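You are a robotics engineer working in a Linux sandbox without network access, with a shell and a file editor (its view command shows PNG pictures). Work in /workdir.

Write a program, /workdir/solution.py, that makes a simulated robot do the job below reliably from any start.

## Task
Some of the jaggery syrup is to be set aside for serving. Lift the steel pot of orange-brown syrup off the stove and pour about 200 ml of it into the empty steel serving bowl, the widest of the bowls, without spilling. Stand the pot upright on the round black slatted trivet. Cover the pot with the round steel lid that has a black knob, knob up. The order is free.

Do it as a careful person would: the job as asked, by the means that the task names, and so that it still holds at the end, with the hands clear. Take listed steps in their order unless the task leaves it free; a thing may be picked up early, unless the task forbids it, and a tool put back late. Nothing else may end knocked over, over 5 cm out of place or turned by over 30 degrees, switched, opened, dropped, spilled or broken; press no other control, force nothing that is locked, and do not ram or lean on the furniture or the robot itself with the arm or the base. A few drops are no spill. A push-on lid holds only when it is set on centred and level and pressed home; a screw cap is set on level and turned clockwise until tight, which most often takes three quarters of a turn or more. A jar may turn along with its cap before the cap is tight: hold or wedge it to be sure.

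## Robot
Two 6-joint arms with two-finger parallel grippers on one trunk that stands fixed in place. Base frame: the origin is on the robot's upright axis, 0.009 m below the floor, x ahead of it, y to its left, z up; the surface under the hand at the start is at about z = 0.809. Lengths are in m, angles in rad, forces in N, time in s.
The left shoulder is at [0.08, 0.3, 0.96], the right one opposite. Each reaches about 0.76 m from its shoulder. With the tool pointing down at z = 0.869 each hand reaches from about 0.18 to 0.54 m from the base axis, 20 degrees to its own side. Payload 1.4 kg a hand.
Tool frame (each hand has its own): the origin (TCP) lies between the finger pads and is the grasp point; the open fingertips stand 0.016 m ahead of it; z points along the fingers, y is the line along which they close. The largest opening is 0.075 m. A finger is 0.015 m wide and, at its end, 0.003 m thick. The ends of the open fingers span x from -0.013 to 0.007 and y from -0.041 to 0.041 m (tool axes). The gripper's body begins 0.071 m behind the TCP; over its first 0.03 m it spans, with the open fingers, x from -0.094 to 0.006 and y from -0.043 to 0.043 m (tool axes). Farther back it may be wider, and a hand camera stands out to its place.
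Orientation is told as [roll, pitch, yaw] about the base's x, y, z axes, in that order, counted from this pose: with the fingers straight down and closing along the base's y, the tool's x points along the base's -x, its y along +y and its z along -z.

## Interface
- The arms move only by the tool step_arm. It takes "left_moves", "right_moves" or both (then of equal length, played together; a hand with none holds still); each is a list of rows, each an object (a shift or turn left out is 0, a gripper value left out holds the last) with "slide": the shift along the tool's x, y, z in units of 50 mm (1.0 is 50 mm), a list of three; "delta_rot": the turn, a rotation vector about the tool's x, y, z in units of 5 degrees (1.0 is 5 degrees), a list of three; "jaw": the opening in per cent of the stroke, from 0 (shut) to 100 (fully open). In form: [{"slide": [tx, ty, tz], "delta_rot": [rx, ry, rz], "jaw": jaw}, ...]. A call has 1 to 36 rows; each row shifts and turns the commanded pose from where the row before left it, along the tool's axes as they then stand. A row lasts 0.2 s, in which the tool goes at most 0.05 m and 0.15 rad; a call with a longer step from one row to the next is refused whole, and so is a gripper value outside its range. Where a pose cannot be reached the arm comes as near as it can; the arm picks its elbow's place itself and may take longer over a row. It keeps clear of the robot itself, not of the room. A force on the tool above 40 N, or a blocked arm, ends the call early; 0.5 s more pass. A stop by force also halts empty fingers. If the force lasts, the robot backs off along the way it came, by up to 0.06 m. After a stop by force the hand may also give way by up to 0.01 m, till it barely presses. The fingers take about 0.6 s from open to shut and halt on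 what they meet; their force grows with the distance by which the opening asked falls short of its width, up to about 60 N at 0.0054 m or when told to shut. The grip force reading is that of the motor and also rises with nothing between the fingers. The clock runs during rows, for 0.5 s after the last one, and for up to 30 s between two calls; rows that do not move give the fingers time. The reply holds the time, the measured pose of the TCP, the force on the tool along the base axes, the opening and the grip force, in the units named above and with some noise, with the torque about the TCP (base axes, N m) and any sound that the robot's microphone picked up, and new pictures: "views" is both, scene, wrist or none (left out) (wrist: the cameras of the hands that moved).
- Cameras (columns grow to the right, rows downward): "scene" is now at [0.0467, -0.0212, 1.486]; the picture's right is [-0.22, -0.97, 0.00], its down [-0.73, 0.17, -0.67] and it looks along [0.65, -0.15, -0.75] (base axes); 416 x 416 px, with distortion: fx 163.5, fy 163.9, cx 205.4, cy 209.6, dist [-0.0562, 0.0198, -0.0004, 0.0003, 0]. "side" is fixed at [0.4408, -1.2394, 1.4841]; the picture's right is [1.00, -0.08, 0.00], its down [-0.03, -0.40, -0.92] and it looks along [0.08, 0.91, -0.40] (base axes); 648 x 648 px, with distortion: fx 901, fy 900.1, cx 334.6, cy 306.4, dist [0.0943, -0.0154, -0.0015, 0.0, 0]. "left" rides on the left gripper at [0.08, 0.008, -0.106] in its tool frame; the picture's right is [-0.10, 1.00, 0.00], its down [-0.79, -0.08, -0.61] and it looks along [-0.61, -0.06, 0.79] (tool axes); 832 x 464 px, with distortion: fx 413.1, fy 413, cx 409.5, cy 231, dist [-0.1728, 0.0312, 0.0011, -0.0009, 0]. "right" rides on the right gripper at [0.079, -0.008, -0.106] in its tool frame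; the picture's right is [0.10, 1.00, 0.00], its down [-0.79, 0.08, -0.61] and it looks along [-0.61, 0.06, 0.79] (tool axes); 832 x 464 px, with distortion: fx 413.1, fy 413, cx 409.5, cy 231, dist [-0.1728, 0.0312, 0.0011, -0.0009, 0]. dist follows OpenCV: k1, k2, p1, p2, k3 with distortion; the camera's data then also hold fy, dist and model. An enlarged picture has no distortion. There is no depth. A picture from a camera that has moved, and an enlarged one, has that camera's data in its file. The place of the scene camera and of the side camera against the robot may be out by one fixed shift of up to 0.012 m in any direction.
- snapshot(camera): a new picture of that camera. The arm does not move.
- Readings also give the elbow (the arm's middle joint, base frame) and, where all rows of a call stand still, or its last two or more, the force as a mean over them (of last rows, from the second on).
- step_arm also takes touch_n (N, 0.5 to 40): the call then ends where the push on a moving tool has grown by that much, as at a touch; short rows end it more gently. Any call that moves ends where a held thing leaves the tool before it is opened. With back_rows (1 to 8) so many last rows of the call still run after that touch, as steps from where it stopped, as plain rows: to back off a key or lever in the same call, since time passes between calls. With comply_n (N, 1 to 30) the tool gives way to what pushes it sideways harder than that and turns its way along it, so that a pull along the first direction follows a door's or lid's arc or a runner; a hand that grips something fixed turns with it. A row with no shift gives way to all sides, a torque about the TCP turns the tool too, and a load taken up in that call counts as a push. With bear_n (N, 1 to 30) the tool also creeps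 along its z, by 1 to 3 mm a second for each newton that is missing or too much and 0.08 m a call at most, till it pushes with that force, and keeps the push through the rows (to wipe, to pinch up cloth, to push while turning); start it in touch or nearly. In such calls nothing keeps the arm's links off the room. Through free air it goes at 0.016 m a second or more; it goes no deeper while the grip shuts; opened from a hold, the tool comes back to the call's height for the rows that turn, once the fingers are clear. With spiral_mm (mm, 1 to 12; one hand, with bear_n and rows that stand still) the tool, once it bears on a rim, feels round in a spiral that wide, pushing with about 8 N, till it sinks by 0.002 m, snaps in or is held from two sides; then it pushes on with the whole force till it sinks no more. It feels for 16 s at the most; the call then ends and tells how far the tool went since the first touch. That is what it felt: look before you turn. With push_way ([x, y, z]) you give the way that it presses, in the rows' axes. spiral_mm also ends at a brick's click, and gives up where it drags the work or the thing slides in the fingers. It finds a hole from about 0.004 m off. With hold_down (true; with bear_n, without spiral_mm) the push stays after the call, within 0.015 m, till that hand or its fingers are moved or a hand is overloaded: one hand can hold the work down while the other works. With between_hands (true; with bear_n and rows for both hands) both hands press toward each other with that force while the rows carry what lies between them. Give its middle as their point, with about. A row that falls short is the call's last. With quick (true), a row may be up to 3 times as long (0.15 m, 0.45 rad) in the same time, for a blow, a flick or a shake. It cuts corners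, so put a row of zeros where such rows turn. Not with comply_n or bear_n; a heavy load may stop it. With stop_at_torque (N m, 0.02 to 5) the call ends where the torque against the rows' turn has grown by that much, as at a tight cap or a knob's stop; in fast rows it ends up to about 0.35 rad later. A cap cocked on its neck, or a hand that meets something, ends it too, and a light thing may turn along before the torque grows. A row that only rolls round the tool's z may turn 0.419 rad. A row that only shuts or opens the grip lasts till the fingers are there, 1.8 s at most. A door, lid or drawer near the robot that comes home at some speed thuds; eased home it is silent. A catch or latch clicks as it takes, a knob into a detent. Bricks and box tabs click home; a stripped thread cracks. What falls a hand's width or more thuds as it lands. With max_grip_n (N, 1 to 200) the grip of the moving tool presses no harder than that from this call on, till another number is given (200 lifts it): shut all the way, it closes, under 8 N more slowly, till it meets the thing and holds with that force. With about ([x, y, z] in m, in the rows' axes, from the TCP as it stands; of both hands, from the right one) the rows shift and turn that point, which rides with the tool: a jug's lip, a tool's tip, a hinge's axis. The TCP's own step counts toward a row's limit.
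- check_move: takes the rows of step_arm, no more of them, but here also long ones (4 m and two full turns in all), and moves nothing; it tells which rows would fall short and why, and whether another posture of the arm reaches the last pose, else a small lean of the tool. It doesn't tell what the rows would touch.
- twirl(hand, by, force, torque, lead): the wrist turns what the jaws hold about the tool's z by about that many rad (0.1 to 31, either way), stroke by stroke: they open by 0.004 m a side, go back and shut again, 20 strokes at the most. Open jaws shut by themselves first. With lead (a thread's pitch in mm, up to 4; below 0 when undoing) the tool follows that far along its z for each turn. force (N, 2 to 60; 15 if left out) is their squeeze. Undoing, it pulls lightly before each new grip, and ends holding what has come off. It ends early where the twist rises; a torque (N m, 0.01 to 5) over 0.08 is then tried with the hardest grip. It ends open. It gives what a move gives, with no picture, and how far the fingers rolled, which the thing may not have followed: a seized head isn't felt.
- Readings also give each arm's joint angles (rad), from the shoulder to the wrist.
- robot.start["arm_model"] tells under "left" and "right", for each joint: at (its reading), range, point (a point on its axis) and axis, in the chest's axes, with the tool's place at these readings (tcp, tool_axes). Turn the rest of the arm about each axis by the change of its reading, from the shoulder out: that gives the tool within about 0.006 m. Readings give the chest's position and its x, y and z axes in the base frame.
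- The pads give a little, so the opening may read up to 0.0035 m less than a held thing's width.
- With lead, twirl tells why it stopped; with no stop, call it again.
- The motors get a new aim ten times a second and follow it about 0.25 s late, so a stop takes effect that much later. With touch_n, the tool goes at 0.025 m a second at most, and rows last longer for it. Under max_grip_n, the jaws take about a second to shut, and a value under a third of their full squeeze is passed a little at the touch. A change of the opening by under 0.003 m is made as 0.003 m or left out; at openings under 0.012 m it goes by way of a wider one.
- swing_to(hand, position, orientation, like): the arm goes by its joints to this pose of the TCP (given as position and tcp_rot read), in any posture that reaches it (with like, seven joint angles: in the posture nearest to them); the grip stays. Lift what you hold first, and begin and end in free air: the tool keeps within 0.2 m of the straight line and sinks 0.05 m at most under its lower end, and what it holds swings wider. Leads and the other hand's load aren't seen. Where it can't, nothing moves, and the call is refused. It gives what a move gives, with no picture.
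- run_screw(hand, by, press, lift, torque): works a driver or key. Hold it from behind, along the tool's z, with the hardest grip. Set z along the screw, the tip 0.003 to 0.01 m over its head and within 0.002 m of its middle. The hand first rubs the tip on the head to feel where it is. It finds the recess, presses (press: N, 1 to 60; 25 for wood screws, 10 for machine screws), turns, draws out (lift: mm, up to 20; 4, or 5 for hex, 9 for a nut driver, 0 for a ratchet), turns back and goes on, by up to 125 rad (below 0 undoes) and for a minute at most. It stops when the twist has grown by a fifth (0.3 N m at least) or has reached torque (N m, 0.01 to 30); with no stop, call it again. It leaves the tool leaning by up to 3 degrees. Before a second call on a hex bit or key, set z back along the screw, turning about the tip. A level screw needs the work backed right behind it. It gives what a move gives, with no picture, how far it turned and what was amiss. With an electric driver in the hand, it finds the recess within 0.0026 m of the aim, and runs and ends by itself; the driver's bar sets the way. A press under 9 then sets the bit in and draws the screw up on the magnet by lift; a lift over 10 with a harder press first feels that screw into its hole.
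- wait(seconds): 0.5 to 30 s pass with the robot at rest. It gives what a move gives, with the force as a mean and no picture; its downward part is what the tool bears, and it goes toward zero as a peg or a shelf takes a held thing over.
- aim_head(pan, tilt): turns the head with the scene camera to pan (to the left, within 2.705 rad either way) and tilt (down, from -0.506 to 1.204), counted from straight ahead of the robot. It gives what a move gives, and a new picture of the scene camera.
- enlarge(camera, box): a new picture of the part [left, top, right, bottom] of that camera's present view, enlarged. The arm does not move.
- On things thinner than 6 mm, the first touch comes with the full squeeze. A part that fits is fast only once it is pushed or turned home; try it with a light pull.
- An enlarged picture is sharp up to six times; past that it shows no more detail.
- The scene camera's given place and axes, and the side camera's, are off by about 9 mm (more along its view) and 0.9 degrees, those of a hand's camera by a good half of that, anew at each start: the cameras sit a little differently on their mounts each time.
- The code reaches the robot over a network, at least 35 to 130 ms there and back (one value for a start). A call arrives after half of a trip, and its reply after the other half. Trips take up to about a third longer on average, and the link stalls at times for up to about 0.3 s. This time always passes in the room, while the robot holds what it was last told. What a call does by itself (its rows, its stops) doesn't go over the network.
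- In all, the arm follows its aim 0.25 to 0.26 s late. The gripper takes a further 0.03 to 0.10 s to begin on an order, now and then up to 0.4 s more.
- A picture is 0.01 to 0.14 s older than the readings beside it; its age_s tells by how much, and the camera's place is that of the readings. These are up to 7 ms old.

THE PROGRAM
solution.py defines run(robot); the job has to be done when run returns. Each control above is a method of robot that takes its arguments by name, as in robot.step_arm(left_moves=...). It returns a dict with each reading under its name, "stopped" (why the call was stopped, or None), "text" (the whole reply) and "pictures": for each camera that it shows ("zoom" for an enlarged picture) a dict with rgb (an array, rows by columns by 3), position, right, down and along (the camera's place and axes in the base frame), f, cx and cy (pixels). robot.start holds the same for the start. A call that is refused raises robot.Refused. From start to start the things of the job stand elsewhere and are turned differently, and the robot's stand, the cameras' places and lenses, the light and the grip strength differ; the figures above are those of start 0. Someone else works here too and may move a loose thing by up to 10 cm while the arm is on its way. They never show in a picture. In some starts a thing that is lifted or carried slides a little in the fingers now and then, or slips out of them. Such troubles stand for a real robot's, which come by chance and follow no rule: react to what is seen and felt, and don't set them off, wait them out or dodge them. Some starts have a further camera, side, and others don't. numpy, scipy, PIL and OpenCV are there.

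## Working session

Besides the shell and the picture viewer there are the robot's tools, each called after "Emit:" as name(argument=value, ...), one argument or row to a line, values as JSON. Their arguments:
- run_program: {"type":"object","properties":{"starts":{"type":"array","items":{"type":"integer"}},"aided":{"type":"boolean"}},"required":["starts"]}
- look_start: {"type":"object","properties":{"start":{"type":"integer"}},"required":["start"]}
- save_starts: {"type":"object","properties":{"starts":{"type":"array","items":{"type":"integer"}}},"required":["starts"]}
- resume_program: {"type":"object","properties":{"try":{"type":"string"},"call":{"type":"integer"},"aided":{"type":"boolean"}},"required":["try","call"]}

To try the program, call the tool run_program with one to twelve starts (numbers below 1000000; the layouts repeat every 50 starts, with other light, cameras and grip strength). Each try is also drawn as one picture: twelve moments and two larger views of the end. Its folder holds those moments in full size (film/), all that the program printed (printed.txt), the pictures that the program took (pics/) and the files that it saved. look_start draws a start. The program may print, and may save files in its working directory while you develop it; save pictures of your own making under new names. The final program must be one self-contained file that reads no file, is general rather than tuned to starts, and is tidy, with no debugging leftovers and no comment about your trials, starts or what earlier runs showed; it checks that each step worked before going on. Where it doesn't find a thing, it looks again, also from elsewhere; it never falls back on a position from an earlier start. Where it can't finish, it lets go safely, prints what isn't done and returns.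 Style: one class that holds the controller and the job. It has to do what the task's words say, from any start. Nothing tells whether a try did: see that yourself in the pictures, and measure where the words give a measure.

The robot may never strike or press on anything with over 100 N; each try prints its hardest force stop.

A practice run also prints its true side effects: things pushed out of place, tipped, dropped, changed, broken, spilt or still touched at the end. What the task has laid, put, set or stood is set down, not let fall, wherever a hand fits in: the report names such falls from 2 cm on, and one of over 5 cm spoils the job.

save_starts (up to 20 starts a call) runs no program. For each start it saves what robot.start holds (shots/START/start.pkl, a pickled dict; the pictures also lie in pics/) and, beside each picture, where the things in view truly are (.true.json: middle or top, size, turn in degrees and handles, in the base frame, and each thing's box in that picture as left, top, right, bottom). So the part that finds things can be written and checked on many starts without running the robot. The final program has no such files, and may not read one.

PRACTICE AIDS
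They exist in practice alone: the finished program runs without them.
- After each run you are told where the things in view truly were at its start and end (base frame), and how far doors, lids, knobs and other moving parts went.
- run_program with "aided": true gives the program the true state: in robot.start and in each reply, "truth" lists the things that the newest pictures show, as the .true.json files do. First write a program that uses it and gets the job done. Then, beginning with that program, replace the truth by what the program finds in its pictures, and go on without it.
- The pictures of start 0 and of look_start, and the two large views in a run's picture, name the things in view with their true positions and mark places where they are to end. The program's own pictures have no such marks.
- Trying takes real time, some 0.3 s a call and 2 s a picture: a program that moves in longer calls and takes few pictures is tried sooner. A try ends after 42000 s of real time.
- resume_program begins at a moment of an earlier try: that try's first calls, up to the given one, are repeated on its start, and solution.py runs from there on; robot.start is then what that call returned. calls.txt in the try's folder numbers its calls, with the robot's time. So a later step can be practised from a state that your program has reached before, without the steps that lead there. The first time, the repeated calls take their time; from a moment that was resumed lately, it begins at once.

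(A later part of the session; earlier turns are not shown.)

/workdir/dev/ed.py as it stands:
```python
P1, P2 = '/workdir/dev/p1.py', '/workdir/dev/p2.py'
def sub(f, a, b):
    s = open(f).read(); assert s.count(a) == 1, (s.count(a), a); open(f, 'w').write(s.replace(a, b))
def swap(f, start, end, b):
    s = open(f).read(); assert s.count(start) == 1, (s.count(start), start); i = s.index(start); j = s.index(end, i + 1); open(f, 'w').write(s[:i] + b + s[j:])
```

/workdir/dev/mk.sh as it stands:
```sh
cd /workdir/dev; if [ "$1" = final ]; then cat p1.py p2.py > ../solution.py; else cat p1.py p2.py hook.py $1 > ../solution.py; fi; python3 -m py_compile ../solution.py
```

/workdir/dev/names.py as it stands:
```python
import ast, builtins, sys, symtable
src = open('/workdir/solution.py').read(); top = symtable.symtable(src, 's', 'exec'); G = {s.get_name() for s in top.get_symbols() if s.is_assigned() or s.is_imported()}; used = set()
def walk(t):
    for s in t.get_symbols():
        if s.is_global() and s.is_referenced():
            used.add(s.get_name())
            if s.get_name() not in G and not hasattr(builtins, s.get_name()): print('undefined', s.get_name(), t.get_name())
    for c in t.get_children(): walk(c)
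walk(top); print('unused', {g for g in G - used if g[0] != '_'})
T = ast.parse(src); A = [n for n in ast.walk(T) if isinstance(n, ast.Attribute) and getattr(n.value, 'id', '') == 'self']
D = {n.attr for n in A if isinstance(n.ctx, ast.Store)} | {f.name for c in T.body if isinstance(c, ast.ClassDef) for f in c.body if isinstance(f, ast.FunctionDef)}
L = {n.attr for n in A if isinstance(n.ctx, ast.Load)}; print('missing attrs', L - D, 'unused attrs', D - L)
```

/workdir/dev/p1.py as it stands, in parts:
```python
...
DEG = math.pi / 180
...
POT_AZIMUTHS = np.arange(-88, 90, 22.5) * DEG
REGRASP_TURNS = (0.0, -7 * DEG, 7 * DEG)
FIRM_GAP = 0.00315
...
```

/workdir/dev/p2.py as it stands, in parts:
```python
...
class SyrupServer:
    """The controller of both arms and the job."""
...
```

Emit:
resume_program(
  try="042_start65",
  call=79,
  aided=true,
)

```text
start 65: the program ran to its end; ended at 172 s after 15 calls; force stops 0; side effects: spilled 10 ml or g; pan support left was pushed out of place; syrup pot was dropped, not set down; something was spilt; picture: runs/046_start65/film.png
truly, at the start (base frame, m): steel pot middle [0.713, 0.003, 0.98], turned -86.0 degrees; steel serving bowl middle [0.494, -0.211, 0.825], turned -60.0 degrees; trivet middle [0.364, -0.016, 0.805], turned 68.0 degrees; steel pot lid middle [0.317, 0.223, 0.811], turned -149.0 degrees; wire strainer middle [0.53, 0.352, 0.822], turned -83.0 degrees; rear burner knob middle [0.581, -0.233, 0.853], turned to 0.0 degrees (shut 0.0, open 170.0); right burner knob middle [0.593, -0.397, 0.853], turned to 0.0 degrees (shut 0.0, open 170.0); pot tongs middle [0.638, 0.264, 0.803], turned -78.0 degrees; tongs arm middle [0.658, 0.254, 0.805], turned to 9.0 degrees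 (shut 0.0, open 32.0); left burner knob middle [0.569, -0.068, 0.853], turned to 0.0 degrees (shut 0.0, open 170.0); small steel bowl middle [0.73, 0.39, 0.817], turned -86.0 degrees; pan support middle [0.747, -0.446, 0.922], turned -86.0 degrees; pressure cooker middle [0.727, -0.507, 1.001], turned -108.0 degrees; burner head middle [0.713, 0.003, 0.915], turned -86.0 degrees; pan support middle [0.715, 0.0, 0.922], turned -86.0 degrees; pan support middle [0.835, -0.215, 0.922], turned -86.0 degrees
truly, at the end (base frame, m): steel pot middle [0.663, -0.111, 0.941], turned -124.0 degrees; steel serving bowl middle [0.494, -0.211, 0.825], turned -60.0 degrees; trivet middle [0.364, -0.016, 0.805], turned 68.0 degrees; steel pot lid middle [0.317, 0.223, 0.811], turned -149.0 degrees; burner head middle [0.713, 0.003, 0.915], turned -86.0 degrees; pan support middle [0.723, 0.01, 0.923], turned -133.0 degrees; left burner knob middle [0.569, -0.068, 0.853], turned to 0.0 degrees (shut 0.0, open 170.0); rear burner knob middle [0.581, -0.233, 0.853], turned to 0.0 degrees (shut 0.0, open 170.0); burner head middle [0.835, -0.214, 0.915], turned -86.0 degrees; pan support middle [0.835, -0.215, 0.922], turned -86.0 degrees
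truly, parts that move: rear burner knob turns from 0 (shut) to 170 (open) degrees: 0 at the start, 0 to 0 on the way, 0 at the end; right burner knob turns from 0 (shut) to 170 (open) degrees: 0 at the start, 0 to 0 on the way, 0 at the end; tongs arm turns from 0 (shut) to 32 (open) degrees: 9 at the start, 9 to 9 on the way, 9 at the end; left burner knob turns from 0 (shut) to 170 (open) degrees: 0 at the start, 0 to 0 on the way, 0 at the end
Do start 133.1 [-13 -47 88] 17 -103.0 0.0032 | Do w 140.0 [-13 -48 88] 17 -103.0 0.0032 | Do w 146.6 [-13 -48 88] 17 -103.0 0.0032 | Do w 153.2 [-13 -48 88] 17 -103.0 0.0032 | Do w 159.9 [-13 -48 88] 17 -103.0 0.0032 | Do w 166.5 [-13 -48 88] 17 -103.0 0.0032 | >> carry_over # 13 [-0.42]
   !! 15 step_arm stopped in row 13 (left hand): the held thing left the tool; the commanded pose is now the measured one []
XX carry_over RuntimeError('the load left the fingers')
Traceback (most recent call last):
RuntimeError: the load left the fingers
```

```bash
cd /workdir/dev && python3 - <<'E'
from ed import *
sub(P1,'REGRASP_TURNS = (0.0, -7 * DEG, 7 * DEG)','REGRASP_TURNS = (0.0, -11 * DEG, 6 * DEG)')
E
cat >> exp_swivel.py <<'E'
_hpc = SyrupServer.hold_pot_clear
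def _hpc2(self):
    SyrupServer.hold_pot_clear = _hpc
    _co = self.carry_over
    def once(*a): del self.carry_over
    self.carry_over = once
SyrupServer.hold_pot_clear = _hpc2
E
sh mk.sh exp_swivel.py
```

```text
(no output)
```

Emit:
resume_program(
  try="042_start65",
  call=79,
  aided=true,
)

```text
start 65: the program ran to its end; ended at 284 s after 103 calls; force stops 0; side effects: none; picture: runs/047_start65/film.png
truly, at the start (base frame, m): steel pot middle [0.713, 0.003, 0.98], turned -86.0 degrees; steel serving bowl middle [0.494, -0.211, 0.825], turned -60.0 degrees; trivet middle [0.364, -0.016, 0.805], turned 68.0 degrees; steel pot lid middle [0.317, 0.223, 0.811], turned -149.0 degrees; wire strainer middle [0.53, 0.352, 0.822], turned -83.0 degrees; rear burner knob middle [0.581, -0.233, 0.853], turned to 0.0 degrees (shut 0.0, open 170.0); right burner knob middle [0.593, -0.397, 0.853], turned to 0.0 degrees (shut 0.0, open 170.0); pot tongs middle [0.638, 0.264, 0.803], turned -78.0 degrees; tongs arm middle [0.658, 0.254, 0.805], turned to 9.0 degrees (shut 0.0, open 32.0); left burner knob middle [0.569, -0.068, 0.853], turned to 0.0 degrees (shut 0.0, open 170.0); small steel bowl middle [0.73, 0.39, 0.817], turned -86.0 degrees; pan support middle [0.747, -0.446, 0.922], turned -86.0 degrees; pressure cooker middle [0.727, -0.507, 1.001], turned -108.0 degrees; burner head middle [0.713, 0.003, 0.915], turned -86.0 degrees; pan support middle [0.715, 0.0, 0.922], turned -86.0 degrees; pan support middle [0.835, -0.215, 0.922], turned -86.0 degrees
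truly, at the end (base frame, m): steel pot middle [0.372, -0.025, 0.85], turned -71.0 degrees; steel serving bowl middle [0.494, -0.211, 0.825], turned -60.0 degrees; trivet middle [0.364, -0.016, 0.805], turned 68.0 degrees; steel pot lid middle [0.37, -0.026, 0.897], turned 172.0 degrees
truly, parts that move: rear burner knob turns from 0 (shut) to 170 (open) degrees: 0 at the start, 0 to 0 on the way, 0 at the end; right burner knob turns from 0 (shut) to 170 (open) degrees: 0 at the start, 0 to 0 on the way, 0 at the end; tongs arm turns from 0 (shut) to 32 (open) degrees: 9 at the start, 9 to 9 on the way, 9 at the end; left burner knob turns from 0 (shut) to 170 (open) degrees: 0 at the start, 0 to 0 on the way, 0 at the end; left vessel cupboard door turns from 0 (shut) to 108 (open) degrees: 0 at the start, 0 to 0 on the way, 0 at the end
XX take_lid RuntimeError('the lid is not where it was')
XX cover_pot RuntimeError('the lid is not where it was')
Done: about 207 ml are in the bowl, and the covered pot stands on the trivet.
```

```bash
cd /workdir; ls dev; cat dev/mk.sh; wc -l dev/p1.py dev/p2.py; awk 'length>120' dev/p1.py dev/p2.py | wc -l; python3 dev/names.py
```

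```text
am.py
bodymap.py
bowlroom.py
e1.py
e2.py
e3.py
e4.py
ed.py
exp_az.py
exp_body.py
exp_c.py
exp_col.py
exp_force.py
exp_hold.py
exp_lid.py
exp_regrasp.py
exp_sing.py
exp_swivel.py
exp_tors.py
exp_yaw.py
falsepos.py
fpred.py
fstat.py
geo.py
hook.py
lay.py
lev.py
lib.py
mk.sh
mkx.sh
mont.py
names.py
nopour.py
p1.py
p1_v1.py
p1_v2.py
p1_v3.py
p1_v4.py
p1_v5.py
p1_v6.py
p1_v7.py
p2.py
p2_v1.py
p2_v2.py
p2_v3.py
p2_v4.py
p2_v5.py
p2_v6.py
p2_v7.py
phiroom.py
plan.py
plan2.py
plan3.py
plan4.py
plan5.py
show.py
sumr.py
t_ik.py
t_k.py
t_vis.py
t_w.py
t_w2.py
cd /workdir/dev; if [ "$1" = final ]; then cat p1.py p2.py > ../solution.py; else cat p1.py p2.py hook.py $1 > ../solution.py; fi; python3 -m py_compile ../solution.py
  341 dev/p1.py
  706 dev/p2.py
 1047 total
0
unused {'run'}
missing attrs set() unused attrs {'run', '__init__', '__getattr__'}
```

```bash
cd /workdir; cat dev/p1.py
```

```text
"""Pour 200 ml of syrup into the serving bowl, stand the pot on the trivet and cover it.

Every thing of the job has a round rim of known size, so one picture gives its place and
tilt. A hand's camera guides each grasp. The head camera watches what is carried together
with its goal, and reads the amount poured from the level in the bowl. The soft joints are
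led with a model of load and friction that is learnt from the readings on the way.
"""
import math
from types import SimpleNamespace

import cv2
import numpy as np
from scipy import ndimage
from scipy.spatial.transform import Rotation

UP = np.array([0.0, 0.0, 1.0])
DEG = math.pi / 180

# Things: circles as (radius, height over the rim), the rim first; the rim's height over the foot.
CIRCLES = {
    "pot": ((0.0902, 0.0), (0.0735, -0.004), (0.0685, -0.0700)),
    "bowl": ((0.0637, 0.0),),
    "trivet": ((0.0763, 0.0), (0.0705, 0.0)),
    "lid": ((0.0920, 0.0),),
}
HEIGHT = {"pot": 0.074, "bowl": 0.0545, "trivet": 0.015, "lid": 0.005}
BOWL_DEPTH, BOWL_FLOOR_RADIUS, BOWL_FLARE = 0.0538, 0.0470, 0.225
KNOB_HEIGHT = 0.016
WANTED_ML, ENOUGH_ML = 200.0, 180.0
SYRUP_N_PER_ML, ML_PER_DEGREE = 0.012, 18.0
# Weights of the pot (N), and the tilts (degrees) at which it is not yet pouring.
SAFE_TILTS = (6.0, 8.5, 13.0), (35.0, 25.0, 4.0)
# Distances of the bowl from the shoulder, and the ways in which the pot then pours (degrees to the
# left of the way in which the fingers point). A wide angle twists the pinch less but needs more room.
POUR_ANGLES = (0.62, 0.70, 0.75, 0.80, 0.82, 0.88), (112, 126, 126, 112, 112, 82)
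# How far before its burner the pot's middle has to be for the flange to pass the stove's edge,
# and how far before the robot for the hand to back off past the head's post.
STOVE_DISTANCE, ROBOT_DISTANCE = 0.246, 0.34

# Grips: the point to take and the weight's centre (in the rim's axes, x along the fingers), a first
# guess of the weight (N), the gaps that tell of a good hold, how far the thing is carried tipped
# back (so the pot's weight seats its sloping flange in the fingers), and the bend that the elbow
# keeps (on a straight arm the friction of loaded joints reads as a force that stops it).
GRIPS = {
    "pot": SimpleNamespace(point=np.array([-0.089, 0.0, -0.001]), weight_centre=-0.05 * UP,
                           weight=8.5, gaps=(0.0008, 0.0045), tipped=18 * DEG, bend=0.66),
    "lid": SimpleNamespace(point=np.array([-0.004, 0.0, KNOB_HEIGHT + 0.002]), weight_centre=0 * UP,
                           weight=1.7, gaps=(0.016, 0.03), tipped=0.0, bend=0.0),
}

# The ways from which the pot may be taken, the turns to try where it pries the fingers open,
# and the widest gap of a firm hold.
POT_AZIMUTHS = np.arange(-88, 90, 22.5) * DEG
REGRASP_TURNS = (0.0, -11 * DEG, 6 * DEG)
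FIRM_GAP = 0.00315
# Where to seek a held thing (span, droop, swivel), and the shift to the side that tells of a swivel.
SLIDES = ((0.012, 0, 0), (0.045, 0, 0), (0.025, 0.1, 0.8), (0.025, 0.2, 0), (0.025, 0.4, 0), (0.025, -0.2, 0),
          (0.03, 0.1, 1.6))
SWIVEL_SHIFT = 0.025

# Looking: pan and tilt of the head, and the heights at which to seek the counter and, over it, the stove.
HEAD_POSES = ((0.0, 0.88), (0.0, 0.88), (-0.35, 0.95), (0.35, 0.95), (0.0, 0.65))
CAMERA_AXES = ("right", "down", "along")
COUNTER_HEIGHTS = np.array([0.775, 0.80, 0.825])
STOVE_HEIGHTS = np.array([0.12, 0.145, 0.17])

# Arms: link lengths, joint stiffness (N m / rad) and a first guess of joint friction (N m).
SIDE = {"left": -1, "right": 1}
SHOULDER_OFFSET, UPPER_ARM, FOREARM, WRIST = 0.02, 0.264, 0.2523, 0.0739
ELBOW_STRAIGHT, LEAST_BEND, STRETCHED_BEND, USABLE_SPAN = 0.2402, 0.27, 0.6, 0.508
WRIST_TO_TCP = np.array([0.0437, 0.0, 0.1666])
STIFFNESS = np.array([80.0, 80.0, 80.0, 10.0, 10.0, 10.0])
FRICTION = np.array([0.35, 0.8, 0.5, 0.08, 0.045, 0.04])
LOAD_FRICTION = np.array([0.0, 0.12, 0.12, 0.03, 0.03, 0.03])
MODEL_DOUBT = np.array([0.0] + [0.25] * 6 + [0.4] * 6)
ROW_SECONDS = 0.2
FINGERS_DOWN = np.diag([-1.0, 1.0, -1.0])
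HAND_CAMERA = np.array([0.08, 0.0, -0.106])
HAND_CORNER = np.array([-0.094, -0.06, -0.075])
FINGERTIPS = np.array([[0.003, -0.039, 0.013], [0.003, 0.039, 0.013]])
# The front edge of the robot's stand (x and z from the shoulder), and an easy reach for the pot.
STAND_EDGE = np.array([0.125, -0.10])
EASY_REACH = 0.69


def unit(v):
    return v / np.linalg.norm(v, axis=-1, keepdims=True)


def turn(rotvec):
    return Rotation.from_rotvec(rotvec).as_matrix()


def turn_of(matrix):
    return Rotation.from_matrix(matrix).as_rotvec()


def turn_onto(a, b):
    """The shortest rotation that takes the direction a to b."""
    axis = np.cross(a, b)
    sine = np.linalg.norm(axis)
    return turn(axis * math.atan2(sine, a @ b) / max(sine, 1e-9))


def heading(angle):
    return np.array([math.cos(angle), math.sin(angle), 0.0])


def bearing(v):
    return math.atan2(v[1], v[0])


def apart(a, b):
    """Distance of two places, seen from above."""
    return math.hypot(a[0] - b[0], a[1] - b[1])


def lean(normal):
    return math.acos(min(1.0, normal[2]))


def project(pic, points):
    """Pixels (column, row) of points of the base frame; far outside for those out of view."""
    d = points - pic["position"]
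    depth = np.maximum(d @ pic["along"], 1e-3)
    x, y = d @ pic["right"] / depth, d @ pic["down"] / depth
    if pic.get("dist") is not None:
        k1, k2, p1, p2, k3 = pic["dist"]
        r2 = np.minimum(x * x + y * y, 4.0)
        gain = 1 + r2 * (k1 + r2 * (k2 + r2 * k3))
        x, y = (x * gain + 2 * p1 * x * y + p2 * (r2 + 2 * x * x),
                y * gain + 2 * p2 * x * y + p1 * (r2 + 2 * y * y))
    return np.stack([pic["cx"] + pic["f"] * x, pic["cy"] + pic.get("fy", pic["f"]) * y], -1)


def sample(image, pixels):
    """Values of an image at a grid of pixels, zero outside it."""
    pixels = np.clip(pixels, -9, 9999).astype(np.float32)
    return cv2.remap(image, pixels[..., 0], pixels[..., 1], cv2.INTER_LINEAR)


def blurred(pic, sigma):
    return cv2.GaussianBlur(pic["rgb"].astype(np.float32), (0, 0), sigma)


def circle(radius, normal=UP, height=0.0, count=120):
    angles = np.linspace(0, 2 * math.pi, count, endpoint=False)[:, None]
    normal = normal[..., None, :]
    u = unit(np.cross([0.0, 1.0, 0.0], normal))
    return radius * (np.cos(angles) * u + np.sin(angles) * np.cross(normal, u)) + height * normal


def normal_of(state):
    """A rim's state is its centre and the slopes of its axis, five numbers."""
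    return unit(np.concatenate([state[..., 3:], np.ones_like(state[..., :1])], -1))


def outline(pic, points):
    """Pixels of closed curves, and their outward directions when seen from above."""
    pixels = project(pic, points)
    along = np.roll(pixels, -1, -2) - np.roll(pixels, 1, -2) + 1e-9
    return pixels, unit(np.stack([-along[..., 1], along[..., 0]], -1))


def edge_field(pic, sigma):
    """Edge directions as doubled angles, with weak and strong edges counting much alike."""
    gy, gx = np.gradient(np.sqrt(blurred(pic, sigma) + 4), axis=(0, 1))
    xx, xy, yy = (gx * gx).mean(2), (gx * gy).mean(2), (gy * gy).mean(2)
    return np.dstack([xx - yy, 2 * xy]) / (xx + yy + (0.3 / sigma) ** 2)[..., None] ** 0.85


def match(pic, field, name, states):
    """How well the picture's edges run along a thing's circles, for many possible states."""
    total = 0.0
    for radius, height in CIRCLES[name]:
        spokes = circle(radius, normal_of(states), height, 40)
        pixels, out = outline(pic, states[:, None, :3] + spokes)
        edge = sample(field, pixels)
        along = edge[..., 0] * (out[..., 0] ** 2 - out[..., 1] ** 2) + edge[..., 1] * 2 * out.prod(-1)
        if height < -0.02:
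            along *= (spokes[..., :2] * (pic["position"] - states[:, None, :3])[..., :2]).sum(-1) > 0
        total = total + along.mean(1)
    return total


def best_states(states, scores, spacing, count):
    scores, found = scores.copy(), []
    while len(found) < count and np.isfinite(scores.max()):
        found.append(states[scores.argmax()])
        scores[np.linalg.norm(states[:, :3] - found[-1][:3], axis=1) < spacing] = -np.inf
    return found


def nearest_edges(image, pixels, out, reach, falling):
    """For each point of an outline, the offset of a clear edge near it, and whether there is one."""
    offsets = np.arange(-reach - 1, reach + 1.01, 0.25)
    line = pixels[:, None] + out[:, None] * offsets[:, None]
    step = sample(image, line - 0.5 * out[:, None]) - sample(image, line + 0.5 * out[:, None])
    strength = np.maximum(step.mean(2), 0) if falling else np.sqrt((step ** 2).mean(2))
    strength = ndimage.gaussian_filter1d(strength, 1.5, axis=1)
    peak = (strength >= ndimage.maximum_filter1d(strength, 7, axis=1)) & (np.abs(offsets) <= reach)
    merit = (peak & (strength > 3)) * np.sqrt(strength) / (1 + (offsets / reach) ** 2)
    inside = ((line > 1) & (line < np.array(image.shape[1::-1]) - 2)).all((1, 2))
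    return offsets[merit.argmax(1)], inside & (merit.max(1) > 0)


def refine_rim(pic, image, name, start, prior, spread, reach):
    """Fits centre and tilt (five numbers) to the edges; gives them and the share of the rim seen."""
    def rim(x):
        return x[:3] + circle(CIRCLES[name][0][0], normal_of(x))

    x = start.copy()
    for window in np.geomspace(reach, 1.5, 7):
        pixels, out = outline(pic, rim(x))
        offset, found = nearest_edges(image, pixels, out, window, name == "trivet")
        slopes = np.stack([((project(pic, rim(x + 1e-5 * e)) - pixels) * out).sum(1) / 1e-5
                           for e in np.eye(5)], 1)
        step = np.zeros(5)
        for scale in (0.6, 0.4, 0.25, 0.2):
            weight = found / (1 + ((offset - slopes @ step) / (scale * window + 0.2)) ** 2) ** 2
            step = np.linalg.solve(slopes.T * weight @ slopes + np.diag(spread ** -2),
                                   slopes.T @ (weight * offset) + (prior - x) / spread ** 2)
        x += step
    return x, float((found * np.exp(-((offset - slopes @ step) / 0.7) ** 4)).mean())


def fit_rim(pic, name, centre, normal=UP, span=0.02, depth=0.02, tilt=0.05):
    """The rim of a thing near a guess that is unsure by span across the view, by depth along it
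    and by tilt in its slope. With no depth the thing is taken to keep its height."""
    ray = centre - pic["position"]
    distance = max(ray @ pic["along"], 0.05)
    step = max(0.0022, span / 12, distance / pic["f"])
    sigma = 0.8 * step * pic["f"] / distance
    radius = CIRCLES[name][0][0]
    ray = unit(ray)
    across = unit(np.cross(ray, UP))
    axes = np.eye(5)
    axes[:3, :3] = across, np.cross(ray if depth else UP, across), ray
    steps = np.array([step, step, min(depth, step * distance / radius), *[min(tilt, step / radius)] * 2])

    def lattice(*counts):
        ranges = [np.arange(-n, n + 1) if size else [0] for n, size in zip(counts, steps)]
        return np.stack(np.meshgrid(*ranges), -1).reshape(-1, 5) * steps @ axes

    prior = np.r_[centre, normal[:2] / normal[2]]
    wide = math.ceil(span / step)
    states = prior + lattice(wide, wide, round(depth / (steps[2] + 1e-9)), 0, 0)
    coarse, fine = edge_field(pic, sigma), edge_field(pic, max(0.8, sigma / 2))
    spread = np.array([span, span, depth, tilt, tilt]) / 2 + 1e-6
    image, around, fits = blurred(pic, 0.7), lattice(1, 1, 1, 1, 1), []
    for state in best_states(states, match(pic, coarse, name, states), 2.5 * step, 4):
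        for field, scale in ((coarse, 1.0), (coarse, 0.7), (coarse, 0.5), (fine, 0.5), (fine, 0.3), (fine, 0.2)):
            near = state + scale * around
            state = near[match(pic, field, name, near).argmax()]
        fits += [refine_rim(pic, image, name, state, prior, spread, reach) for reach in (2.5, 5.0)]
    states, seen = map(np.array, zip(*fits))
    best = (seen + match(pic, fine, name, states)).argmax()
    return SimpleNamespace(centre=states[best, :3], normal=normal_of(states[best]), seen=seen[best])


def likeness(pic, name, centres):
    """From 0 to 1, how far the colours inside rims at these centres suit the thing."""
    image = blurred(pic, 0.6)
    radius = CIRCLES[name][0][0]

    def colours(*radii, height=0.0):
        points = np.vstack([circle(r, UP, height, 16) for r in radii])
        return sample(image, project(pic, centres[:, None] + points))

    inner = colours(0.3 * radius, 0.55 * radius, 0.75 * radius)
    if name == "pot":
        red, green, blue = np.moveaxis(inner, -1, 0)
        return np.clip(2 * ((red > 1.5 * blue + 8) & (red > 1.12 * green)).mean(1), 0, 1)
    light = inner.mean((1, 2))
    if name == "trivet":
        stripes = inner.mean(2).std(1) / (light + 5)
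        return np.clip((130 - light) / 30, 0, 1) * np.clip(stripes / 0.25, 0, 1)
    ground = np.percentile(colours(1.3 * radius).mean(2), 40, axis=1)
    steel = np.clip((light - ground - 25) / 40, 0, 1)
    if name == "lid":
        knob = colours(0.004, height=KNOB_HEIGHT).mean((1, 2))
        return steel * np.clip((0.85 - knob / (light + 1)) / 0.25, 0, 1)
    return steel


def candidates(pic, name, heights, count=3):
    """The likeliest places of a thing whose rim lies at about one of these heights."""
    xs = np.arange(0.2, 1.0 if name == "pot" else 0.76, 0.006)
    ys = np.arange(-0.62, 0.62, 0.006)
    field = edge_field(pic, 0.8)
    layers = [np.stack(np.meshgrid(xs, ys, z, 0.0, 0.0), -1).reshape(-1, 5) for z in heights]
    scores = np.hstack([match(pic, field, name, layer) for layer in layers])
    keep = np.argsort(scores)[-2000:]
    states = np.vstack(layers)[keep]
    scores = scores[keep] * (0.1 + likeness(pic, name, states[:, :3]))
    return [state[:3] for state in best_states(states, scores, 0.06, count)]


def syrup_in(pic, bowl):
    """Millilitres in the bowl, from the line where the dark syrup meets the bright far wall."""
    depths = np.arange(0.002, 0.048, 0.0002)
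    spokes = circle(1.0, bowl.normal)
    spokes = spokes[spokes @ unit((bowl.centre - pic["position"]) * [1, 1, 0]) > 0.25]
    wall = (bowl.centre + (depths - BOWL_DEPTH)[:, None] * bowl.normal
            + spokes[:, None] * (BOWL_FLOOR_RADIUS + BOWL_FLARE * depths)[:, None])
    green = sample(blurred(pic, 0.6), project(pic, wall))[..., 1]
    above, below = green[:, 16:], green[:, :-16]
    edge = (below < 0.62 * above) * np.maximum(green[:, 10:-6] - green[:, 6:-10], 0) / (above + 20)
    best = ndimage.gaussian_filter1d(edge.sum(0), 1.0).argmax()
    if (edge[:, best] > 0.1).sum() < 9:
        return None
    depth = depths[best + 8]
    top = BOWL_FLOOR_RADIUS + BOWL_FLARE * depth
    return 1e6 * math.pi * depth * (top ** 2 + top * BOWL_FLOOR_RADIUS + BOWL_FLOOR_RADIUS ** 2) / 3 - 2


def camera_offset(pic, pose):
    """The shift of a hand's camera (tool axes) that puts the open fingertips where they show
    against a bright wall, or None if they don't stand out."""
    position, rotation = pose
    grey = blurred(pic, 0.8).mean(2)
    rows, columns = np.indices(grey.shape)
    tips = position + FINGERTIPS @ rotation.T
    shown = []
    for tip, way in zip(project(pic, tips), project(pic, tips + 0.01 * rotation[:, 2])):
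        near = np.hypot(columns - tip[0], rows - tip[1]) < 0.12 * pic["f"]
        dark, bright = np.percentile(grey[near], [1, 55])
        labels, _ = ndimage.label(near & (grey < (dark + bright) / 2))
        if dark > 0.6 * bright:
            return None
        finger = np.argwhere(labels == 1 + np.bincount(labels.ravel())[1:].argmax())[:, ::-1]
        ahead = finger @ unit(way - tip)
        shown.append(finger[ahead > np.sort(ahead)[-3:].mean() - 0.02 * pic["f"]].mean(0))
    shift = np.zeros(3)
    for _ in range(4):
        pixels = project(pic, tips - rotation @ shift)
        slopes = np.stack([(project(pic, tips - rotation @ (shift + 1e-5 * e)) - pixels).ravel() / 1e-5
                           for e in np.eye(3)], 1)
        miss = (shown - pixels).ravel()
        shift += np.linalg.lstsq(slopes, miss, rcond=None)[0]
    return shift if np.abs(miss).max() < 5 and np.linalg.norm(shift) < 0.022 else None
```

```bash
cd /workdir; cp dev/p1.py dev/p1_v8.py; cp dev/p2.py dev/p2_v8.py; sed -n 1,360p dev/p2.py
```

```text
def tool_axes(azimuth, dip, roll=0.0):
    """Axes of a tool that points this way, so far under the horizon, and is rolled so far."""
    return turn(azimuth * UP) @ turn([0, math.pi / 2 + dip, 0]) @ turn(roll * UP)


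def rim_axes(azimuth, tipped=0.0):
    """Axes of a held thing when the fingers point this way and its far side is raised so far."""
    return turn(azimuth * UP) @ turn([0, -tipped, 0])


def wrist_of(arm, pose):
    return pose[0] - pose[1] @ WRIST_TO_TCP - arm.shoulder


def joints_for(arm, pose):
    """Joint angles for a pose of the tool, and the room left to the arm's limits (mm or degrees)."""
    wrist, (x, _, z) = wrist_of(arm, pose), pose[1].T
    ahead = heading(bearing(wrist))
    aside = math.asin(np.clip(z @ np.cross(UP, ahead), -1, 1))
    dip = math.atan2(-z[2], z @ ahead)
    out, up = wrist @ ahead - SHOULDER_OFFSET - WRIST * math.cos(dip), wrist[2] + WRIST * math.sin(dip)
    span, slope = math.hypot(out, up), math.atan2(up, out)
    upper, fore = (math.acos(np.clip((a * a + span * span - b * b) / (2 * a * span), -1, 1))
                   for a, b in ((UPPER_ARM, FOREARM), (FOREARM, UPPER_ARM)))
    shoulder, elbow = math.pi / 2 - slope - upper, ELBOW_STRAIGHT + upper + fore
    unrolled = -ahead * math.sin(dip) - UP * math.cos(dip)
    roll = math.atan2(x @ np.cross(z, unrolled), x @ unrolled)
    joints = np.array([arm.side * bearing(wrist), shoulder, elbow, math.pi / 2 + dip - shoulder - elbow,
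                       math.pi / 2 - arm.side * aside, arm.side * roll])
    sag = 4 + 12 * math.cos(aside)
    wrist_base = wrist - WRIST * (ahead * math.cos(dip) - UP * math.sin(dip))
    corner = wrist + pose[1] @ (WRIST_TO_TCP + HAND_CORNER)
    off_stand = min((point[::2] - STAND_EDGE).max() - radius
                    for point, radius in ((wrist_base, 0.035), (wrist, 0.035), (corner, 0.0)))
    room = min(np.minimum(joints - arm.low, arm.high - joints).min() / DEG - 5,
               (joints[3] - arm.low[3]) / DEG - sag, 72 - abs(aside) / DEG, 1000 * (USABLE_SPAN - span),
               500 * min(wrist @ ahead - 0.14, off_stand, apart(wrist, (0, -2 * arm.shoulder[1])) - 0.12))
    return joints, room


def elbow_bend(arm, pose):
    return joints_for(arm, pose)[0][2] - ELBOW_STRAIGHT


def chain(arm, joints):
    """The tool's pose at these joint angles, a point on each joint's axis, and the axes."""
    ahead = heading(arm.side * joints[0])
    left = np.cross(UP, ahead)
    upper, fore, hand, unrolled = (ahead * math.sin(a) + UP * math.cos(a) for a in (
        joints[1], joints[1:3].sum() - ELBOW_STRAIGHT, joints[1:4].sum(), joints[1:4].sum() + math.pi / 2))
    points = arm.shoulder + np.cumsum([0 * UP, SHOULDER_OFFSET * ahead, UPPER_ARM * upper,
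                                       FOREARM * fore, WRIST * hand, 0 * UP], 0)
    z = hand * math.sin(joints[4]) + arm.side * left * math.cos(joints[4])
    x = turn(arm.side * joints[5] * z) @ unrolled
    rotation = np.column_stack([x, np.cross(z, x), z])
    axes = np.array([arm.side * UP, left, left, left, arm.side * unrolled, arm.side * z])
    return (points[-1] + rotation @ WRIST_TO_TCP, rotation), points, axes


def way_between(arm, start, end, speed):
    """Poses for rows that start and stop softly; the wrist goes round the shoulder, not through it."""
    a, b = wrist_of(arm, start), wrist_of(arm, end)
    sweep = bearing(b) - bearing(a)
    back = turn(-sweep * UP)
    twist = turn_of(start[1].T @ back @ end[1])
    length = np.linalg.norm(end[0] - start[0]) + 0.3 * np.linalg.norm(twist)
    count = max(3, math.ceil(max(length, 0.6 * math.sqrt(length)) / speed / ROW_SECONDS))
    poses = []
    for share in (1 - np.cos(np.linspace(0, math.pi, count + 1)[1:])) / 2:
        swept = turn(share * sweep * UP)
        rotation = swept @ start[1] @ turn(share * twist)
        poses.append((arm.shoulder + swept @ (a + share * (back @ b - a)) + rotation @ WRIST_TO_TCP, rotation))
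    return poses


def rows_between(start, end):
    """Rows of step_arm that lead from one pose to another."""
    shift, twist = end[0] - start[0], turn_of(start[1].T @ end[1])
    count = 1 + int(max(np.linalg.norm(shift) / 0.048, np.linalg.norm(twist) / 0.145))
    return [{"slide": (shift @ start[1] @ turn(twist * k / count) / count / 0.05).tolist(),
             "delta_rot": (twist / count / (5 * DEG)).tolist()} for k in range(count)]


def torque_terms(arm, joints):
    """What weight, friction and steady offsets (the arm's model) each add to the joints' torques."""
    (position, rotation), points, axes = chain(arm, joints)
    lever = (np.cross(position + rotation @ arm.load_centre - points, UP) * axes).sum(1)
    friction = FRICTION + LOAD_FRICTION * np.abs(arm.model[0] * lever)
    return np.column_stack([lever, np.diag(friction * arm.sliding), np.diag(FRICTION)]), friction


def pot_grasp(centre, azimuth):
    """The tool lies along the sloping flange, with its camera to the left."""
    return centre + turn(azimuth * UP) @ GRIPS["pot"].point, tool_axes(azimuth, 10 * DEG, math.pi / 2)


def lid_grasp(centre, azimuth, dip):
    return centre + turn(azimuth * UP) @ GRIPS["lid"].point, tool_axes(azimuth, dip)


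def pouring_pose(arm, bowl, azimuth, tilt):
    """Centre and axes of the pot's rim when it is tipped to the left with its lip over the bowl."""
    angle = np.interp(apart(bowl, arm.shoulder), *POUR_ANGLES) * DEG
    axes = turn(azimuth * UP) @ turn(tilt * heading(angle + math.pi / 2))
    height = HEIGHT["pot"] * math.cos(tilt) - 0.02 * math.sin(tilt) + 0.028
    lip = bowl + height * UP - 0.012 * heading(azimuth + angle)
    return lip - CIRCLES["pot"][0][0] * axes @ heading(angle), axes


def ready_pose(arm, bowl, azimuth):
    """The pot as it is carried, beside the bowl and a little higher than when it pours."""
    return pouring_pose(arm, bowl, azimuth, 25 * DEG)[0] + 0.015 * UP, rim_axes(azimuth, GRIPS["pot"].tipped)


def standing_pose(centre, azimuth, tipped):
    """The pot tipped back, or below zero forward, on the edge of its foot."""
    edge = np.array([-math.copysign(CIRCLES["pot"][-1][0], tipped), 0.0, -HEIGHT["pot"]])
    axes = rim_axes(azimuth, tipped)
    return centre + (rim_axes(azimuth) - axes) @ edge, axes


class SyrupServer:
    """The controller of both arms and the job."""

    def __init__(self, robot):
        self.robot = robot
        self.readings = robot.start
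        self.arms = [self.describe_arm(hand) for hand in SIDE]
        self.head_view = None
        self.head_tilt_error = np.eye(3)
        self.things = {}
        self.counter_height = self.burner = self.lid_place = None
        self.grip = None
        self.pot_gaps = {}
        self.poured = 0.0
        self.steepest_tilt = 0.0
        self.stove_distance = STOVE_DISTANCE

    # Arms

    def describe_arm(self, hand):
        model = self.readings["arm_model"][hand]
        low, high = np.delete(model["range"], 2, 0).T
        shoulder = np.r_[model["point"][0][:2], model["point"][1][2]] + self.readings["chest position"]
        arm = SimpleNamespace(hand=hand, side=SIDE[hand], low=low, high=high, shoulder=shoulder,
                              model=np.r_[0.0, [0.85] * 6, [0.0] * 6], doubt=np.diag(MODEL_DOUBT ** 2),
                              sliding=np.zeros(6), load_centre=np.zeros(3), camera_shift=None)
        arm.aim = self.pose(arm)
        return arm

    def pose(self, arm):
        rotation = Rotation.from_euler("xyz", self.readings[arm.hand + "_tcp_rot"]).as_matrix()
        return np.array(self.readings[arm.hand + "_position"]), rotation @ FINGERS_DOWN

    def aim_for(self, arm, joints):
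        """The pose to command so that the soft joints come to these angles; the elbow stays bent."""
        joints = joints + torque_terms(arm, joints)[0] @ arm.model / STIFFNESS
        joints[1:4] += max(ELBOW_STRAIGHT + LEAST_BEND - joints[2], 0) * np.array([-0.5, 1, -0.5])
        return chain(arm, np.clip(joints, arm.low + 0.02, arm.high - 0.02))[0]

    def play(self, arm, rows):
        for first in range(0, len(rows), 36):
            self.readings = self.robot.step_arm(**{arm.hand + "_moves": rows[first:first + 36]})
            lost = self.grip and self.gap(arm) < GRIPS[self.grip.name].gaps[0]
            if lost:
                self.forget_load()
            if self.readings["stopped"]:
                arm.aim = self.pose(arm)
            if lost or self.readings["stopped"]:
                raise RuntimeError("the load left the fingers" if lost else self.readings["stopped"])

    def gap(self, arm):
        return self.readings[arm.hand + "_finger_gap"]

    def set_jaw(self, arm, opening):
        self.play(arm, [{"jaw": opening}] * 2)

    def move(self, arm, pose, speed=0.12, weight=None, free=True):
        """Leads the tool to a pose, while the weight that it bears may change. Only a move that
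        ends in free air teaches the model."""
        start = self.pose(arm)
        if self.grip and min(elbow_bend(arm, start), elbow_bend(arm, pose)) < STRETCHED_BEND:
            speed = min(speed, 0.05)
        way = way_between(arm, start, pose, speed)
        weights = np.linspace(arm.model[0], arm.model[0] if weight is None else weight, len(way) + 1)
        joints, rows = joints_for(arm, start)[0], []
        for step, arm.model[0] in zip(way, weights[1:]):
            before, joints = joints, joints_for(arm, step)[0]
            arm.sliding = np.clip(arm.sliding + (joints - before) / 0.0015, -1, 1)
            last, arm.aim = arm.aim, self.aim_for(arm, joints)
            rows += rows_between(last, arm.aim)
        self.play(arm, rows)
        if free and "out of reach" not in self.readings["text"]:
            self.learn(arm)

    def learn(self, arm):
        """A Kalman step on the arm's model, from how far the joints rest off their command."""
        joints = joints_for(arm, self.pose(arm))[0]
        terms, friction = torque_terms(arm, joints)
        torques = STIFFNESS * (joints_for(arm, arm.aim)[0] - joints)
        arm.doubt += np.diag(np.r_[0.04 * arm.model[0], [0.02] * 6, [0.2] * 6] ** 2)
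        noise = np.diag((friction * (1.15 - np.abs(arm.sliding))) ** 2)
        gain = arm.doubt @ terms.T @ np.linalg.inv(terms @ arm.doubt @ terms.T + noise)
        arm.model += gain @ (torques - terms @ arm.model)
        arm.doubt -= gain @ terms @ arm.doubt

    def settle(self, arm, pose, speed=0.12, within=0.003):
        for _ in range(3):
            self.move(arm, pose, speed)
            if np.linalg.norm(self.pose(arm)[0] - pose[0]) < within:
                return

    def park(self, arm):
        """Lifts the empty hand and takes it to its own side, out of the head's view."""
        position, rotation = self.pose(arm)
        if position[2] < 0.98:
            steeper = turn_onto(rotation[:, 2], unit(np.minimum(rotation[:, 2], [1, 1, -0.6])))
            self.move(arm, (np.r_[position[:2], 1.0], steeper @ rotation), 0.15, free=False)
        arm.aim = arm.shoulder + [0.02, -0.32 * arm.side, 0.09], tool_axes(-1.5 * arm.side, 1.2)
        self.readings = self.robot.swing_to(
            hand=arm.hand, position=arm.aim[0].tolist(), like=np.insert(joints_for(arm, arm.aim)[0], 2, 0).tolist(),
            orientation=Rotation.from_matrix(arm.aim[1] @ FINGERS_DOWN).as_euler("xyz").tolist())

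    # Eyes

    def levelled(self, pic):
        axes = np.column_stack([self.head_view[key] for key in CAMERA_AXES])
        return {**pic, **{key: axes @ self.head_tilt_error @ axes.T @ pic[key] for key in CAMERA_AXES}}

    def close_up(self, centre, half=0.16):
        view = self.levelled(self.head_view)
        size = np.array(view["rgb"].shape[1::-1])
        width = min(round(2 * half * view["f"] / np.linalg.norm(centre - view["position"])), size.min())
        corner = np.clip(np.round(project(view, centre) - width / 2), 0, size - width)
        box = [int(v) for v in (*corner, *(corner + width))]
        return self.levelled(self.robot.enlarge(camera="scene", box=box)["pictures"]["zoom"])

    def find(self, name, *feet):
        """Looks about for a thing whose foot is at about one of these heights."""
        heights = np.array(feet) + HEIGHT[name]
        for pan, tilt in HEAD_POSES:
            self.readings = self.robot.aim_head(pan=pan, tilt=tilt)
            self.head_view = self.readings["pictures"]["scene"]
            for centre in candidates(self.levelled(self.head_view), name, heights):
                pic = self.close_up(centre)
                rim = fit_rim(pic, name, centre, span=0.015, depth=0.06)
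                if (rim.seen > 0.6 and np.abs(rim.centre[2] - heights).min() < 0.025
                        and likeness(pic, name, rim.centre[None])[0] > 0.3):
                    self.things[name] = rim
                    return rim
        raise RuntimeError(f"the {name} is not to be seen")

    def survey(self):
        """Finds the things, and from their level rims the head camera's own tilt."""
        self.park(self.arms[1])
        for name in ("bowl", "lid", "trivet"):
            self.find(name, *COUNTER_HEIGHTS)
        self.find("pot", *(self.things["bowl"].centre[2] - HEIGHT["bowl"] + STOVE_HEIGHTS))
        level = turn_onto(unit(sum(self.things[name].normal for name in ("bowl", "lid", "pot"))), UP)
        axes = np.column_stack([self.head_view[key] for key in CAMERA_AXES])
        self.head_tilt_error = axes.T @ level @ axes @ self.head_tilt_error
        eye = self.head_view["position"]
        for rim in self.things.values():
            rim.centre, rim.normal = eye + level @ (rim.centre - eye), UP
        self.counter_height = np.mean([self.things[name].centre[2] - HEIGHT[name] for name in ("bowl", "lid")])
        self.burner = self.things["pot"].centre - HEIGHT["pot"] * UP
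        self.lid_place = self.things["lid"].centre

    def still_there(self, name, pic=None, least=0.3):
        """Whether a thing that the arm may partly hide lies where it was last seen. Where it fits
        exactly, half as much of its rim will do."""
        known = self.things[name]
        rim = fit_rim(pic or self.close_up(known.centre), name, known.centre, known.normal, 0.008, 0, 0)
        off = apart(rim.centre, known.centre)
        if off > 0.012 or rim.seen < (least if off > 0.002 else least / 2):
            return False
        known.centre = rim.centre
        return True

    def seen_elsewhere(self, name):
        """Whether a thing that the hand may hide altogether shows at a new place."""
        centre = self.things[name].centre
        pic = self.close_up(centre, 0.2)
        if self.still_there(name, pic, 0.2):
            return False
        rim = fit_rim(pic, name, centre, span=0.11, depth=0, tilt=0)
        return rim.seen > 0.35 and apart(rim.centre, centre) > 0.012

    def hand_view(self, arm):
        pic = self.robot.snapshot(camera=arm.hand)["pictures"][arm.hand]
        if arm.camera_shift is None:
            return pic
        return {**pic, "position": pic["position"] + self.pose(arm)[1] @ arm.camera_shift}

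    def raise_hand(self, arm, azimuth):
        """Brings the open hand high over the counter; the first time, it checks its camera there."""
        self.set_jaw(arm, 100)
        for dip in (25, 15, 5):
            self.move(arm, (arm.shoulder + 0.19 * UP + 0.48 * heading(azimuth), tool_axes(azimuth, dip * DEG)), 0.2)
            if arm.camera_shift is None:
                arm.camera_shift = camera_offset(self.hand_view(arm), self.pose(arm))
            if arm.camera_shift is not None:
                return

    def sight(self, arm, name, guess):
        """Where a level rim lies for this arm, and the turn from true directions to its readings."""
        position = self.pose(arm)[0]
        rim = fit_rim(self.hand_view(arm), name, guess, span=0.045, depth=0.03, tilt=0.1)
        if rim.seen < 0.42 or lean(rim.normal) > 10 * DEG:
            raise RuntimeError(f"the {name} is not where it was")
        skew = turn_onto(UP, rim.normal)
        return position + (rim.centre - position) @ skew, skew

    # Holding

    def grasp(self, arm, name, azimuth):
        """Shuts the fingers on a thing and notes how it lies in the hand."""
        self.set_jaw(arm, 0)
        spec, centre = GRIPS[name], self.things[name].centre
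        position, rotation = self.pose(arm)
        if not spec.gaps[0] < self.gap(arm) < spec.gaps[1]:
            self.withdraw(arm)
            raise RuntimeError(f"the fingers missed the {name}")
        axes = turn_onto(UP, self.things[name].normal) @ turn(azimuth * UP)
        self.grip = SimpleNamespace(name=name, tool=axes.T @ rotation, first_tool=axes.T @ rotation, point=spec.point,
                                    shift=centre + axes @ spec.point - position, home=(centre, azimuth))
        if not self.still_there(name):
            self.grip.shift = np.zeros(3)
            self.track()
        arm.load_centre = (spec.weight_centre - spec.point) @ self.grip.tool
        arm.doubt[0, 0] = (0.3 * spec.weight) ** 2

    def held_pose(self):
        """Centre and axes of the held thing's rim, as the head camera would see them."""
        position, rotation = self.pose(self.arm)
        axes = rotation @ self.grip.tool.T
        return position + self.grip.shift - axes @ self.grip.point, axes

    def tool_for(self, centre, axes):
        return centre + axes @ self.grip.point - self.grip.shift, axes @ self.grip.tool

    def room_for(self, centre, axes):
        """The room left to the arm's limits and to the bowl when the held thing has this pose."""
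        position, rotation = self.tool_for(centre, axes)
        corner = position + rotation @ HAND_CORNER - self.things["bowl"].centre
        off_bowl = max(np.linalg.norm(corner[:2]) - 0.075, corner[2])
        spare_bend = elbow_bend(self.arm, (position, rotation)) - GRIPS[self.grip.name].bend
        return min(joints_for(self.arm, (position, rotation))[1], 500 * off_bowl, 200 * spare_bend)

    def best_azimuth(self, poses_at, liked):
        """The way to point the held thing, nearest to the liked one, that leaves the arm room."""
        def merit(azimuth):
            return min(15, *(self.room_for(*pose) for pose in poses_at(azimuth))) - 5 * abs(azimuth - liked)
        return max(liked + np.arange(-36, 37, 2) * DEG, key=merit)

    def carried(self, centre, azimuth):
        """The held thing's pose on its way: tipped back and drawn in, as the arm's room asks."""
```

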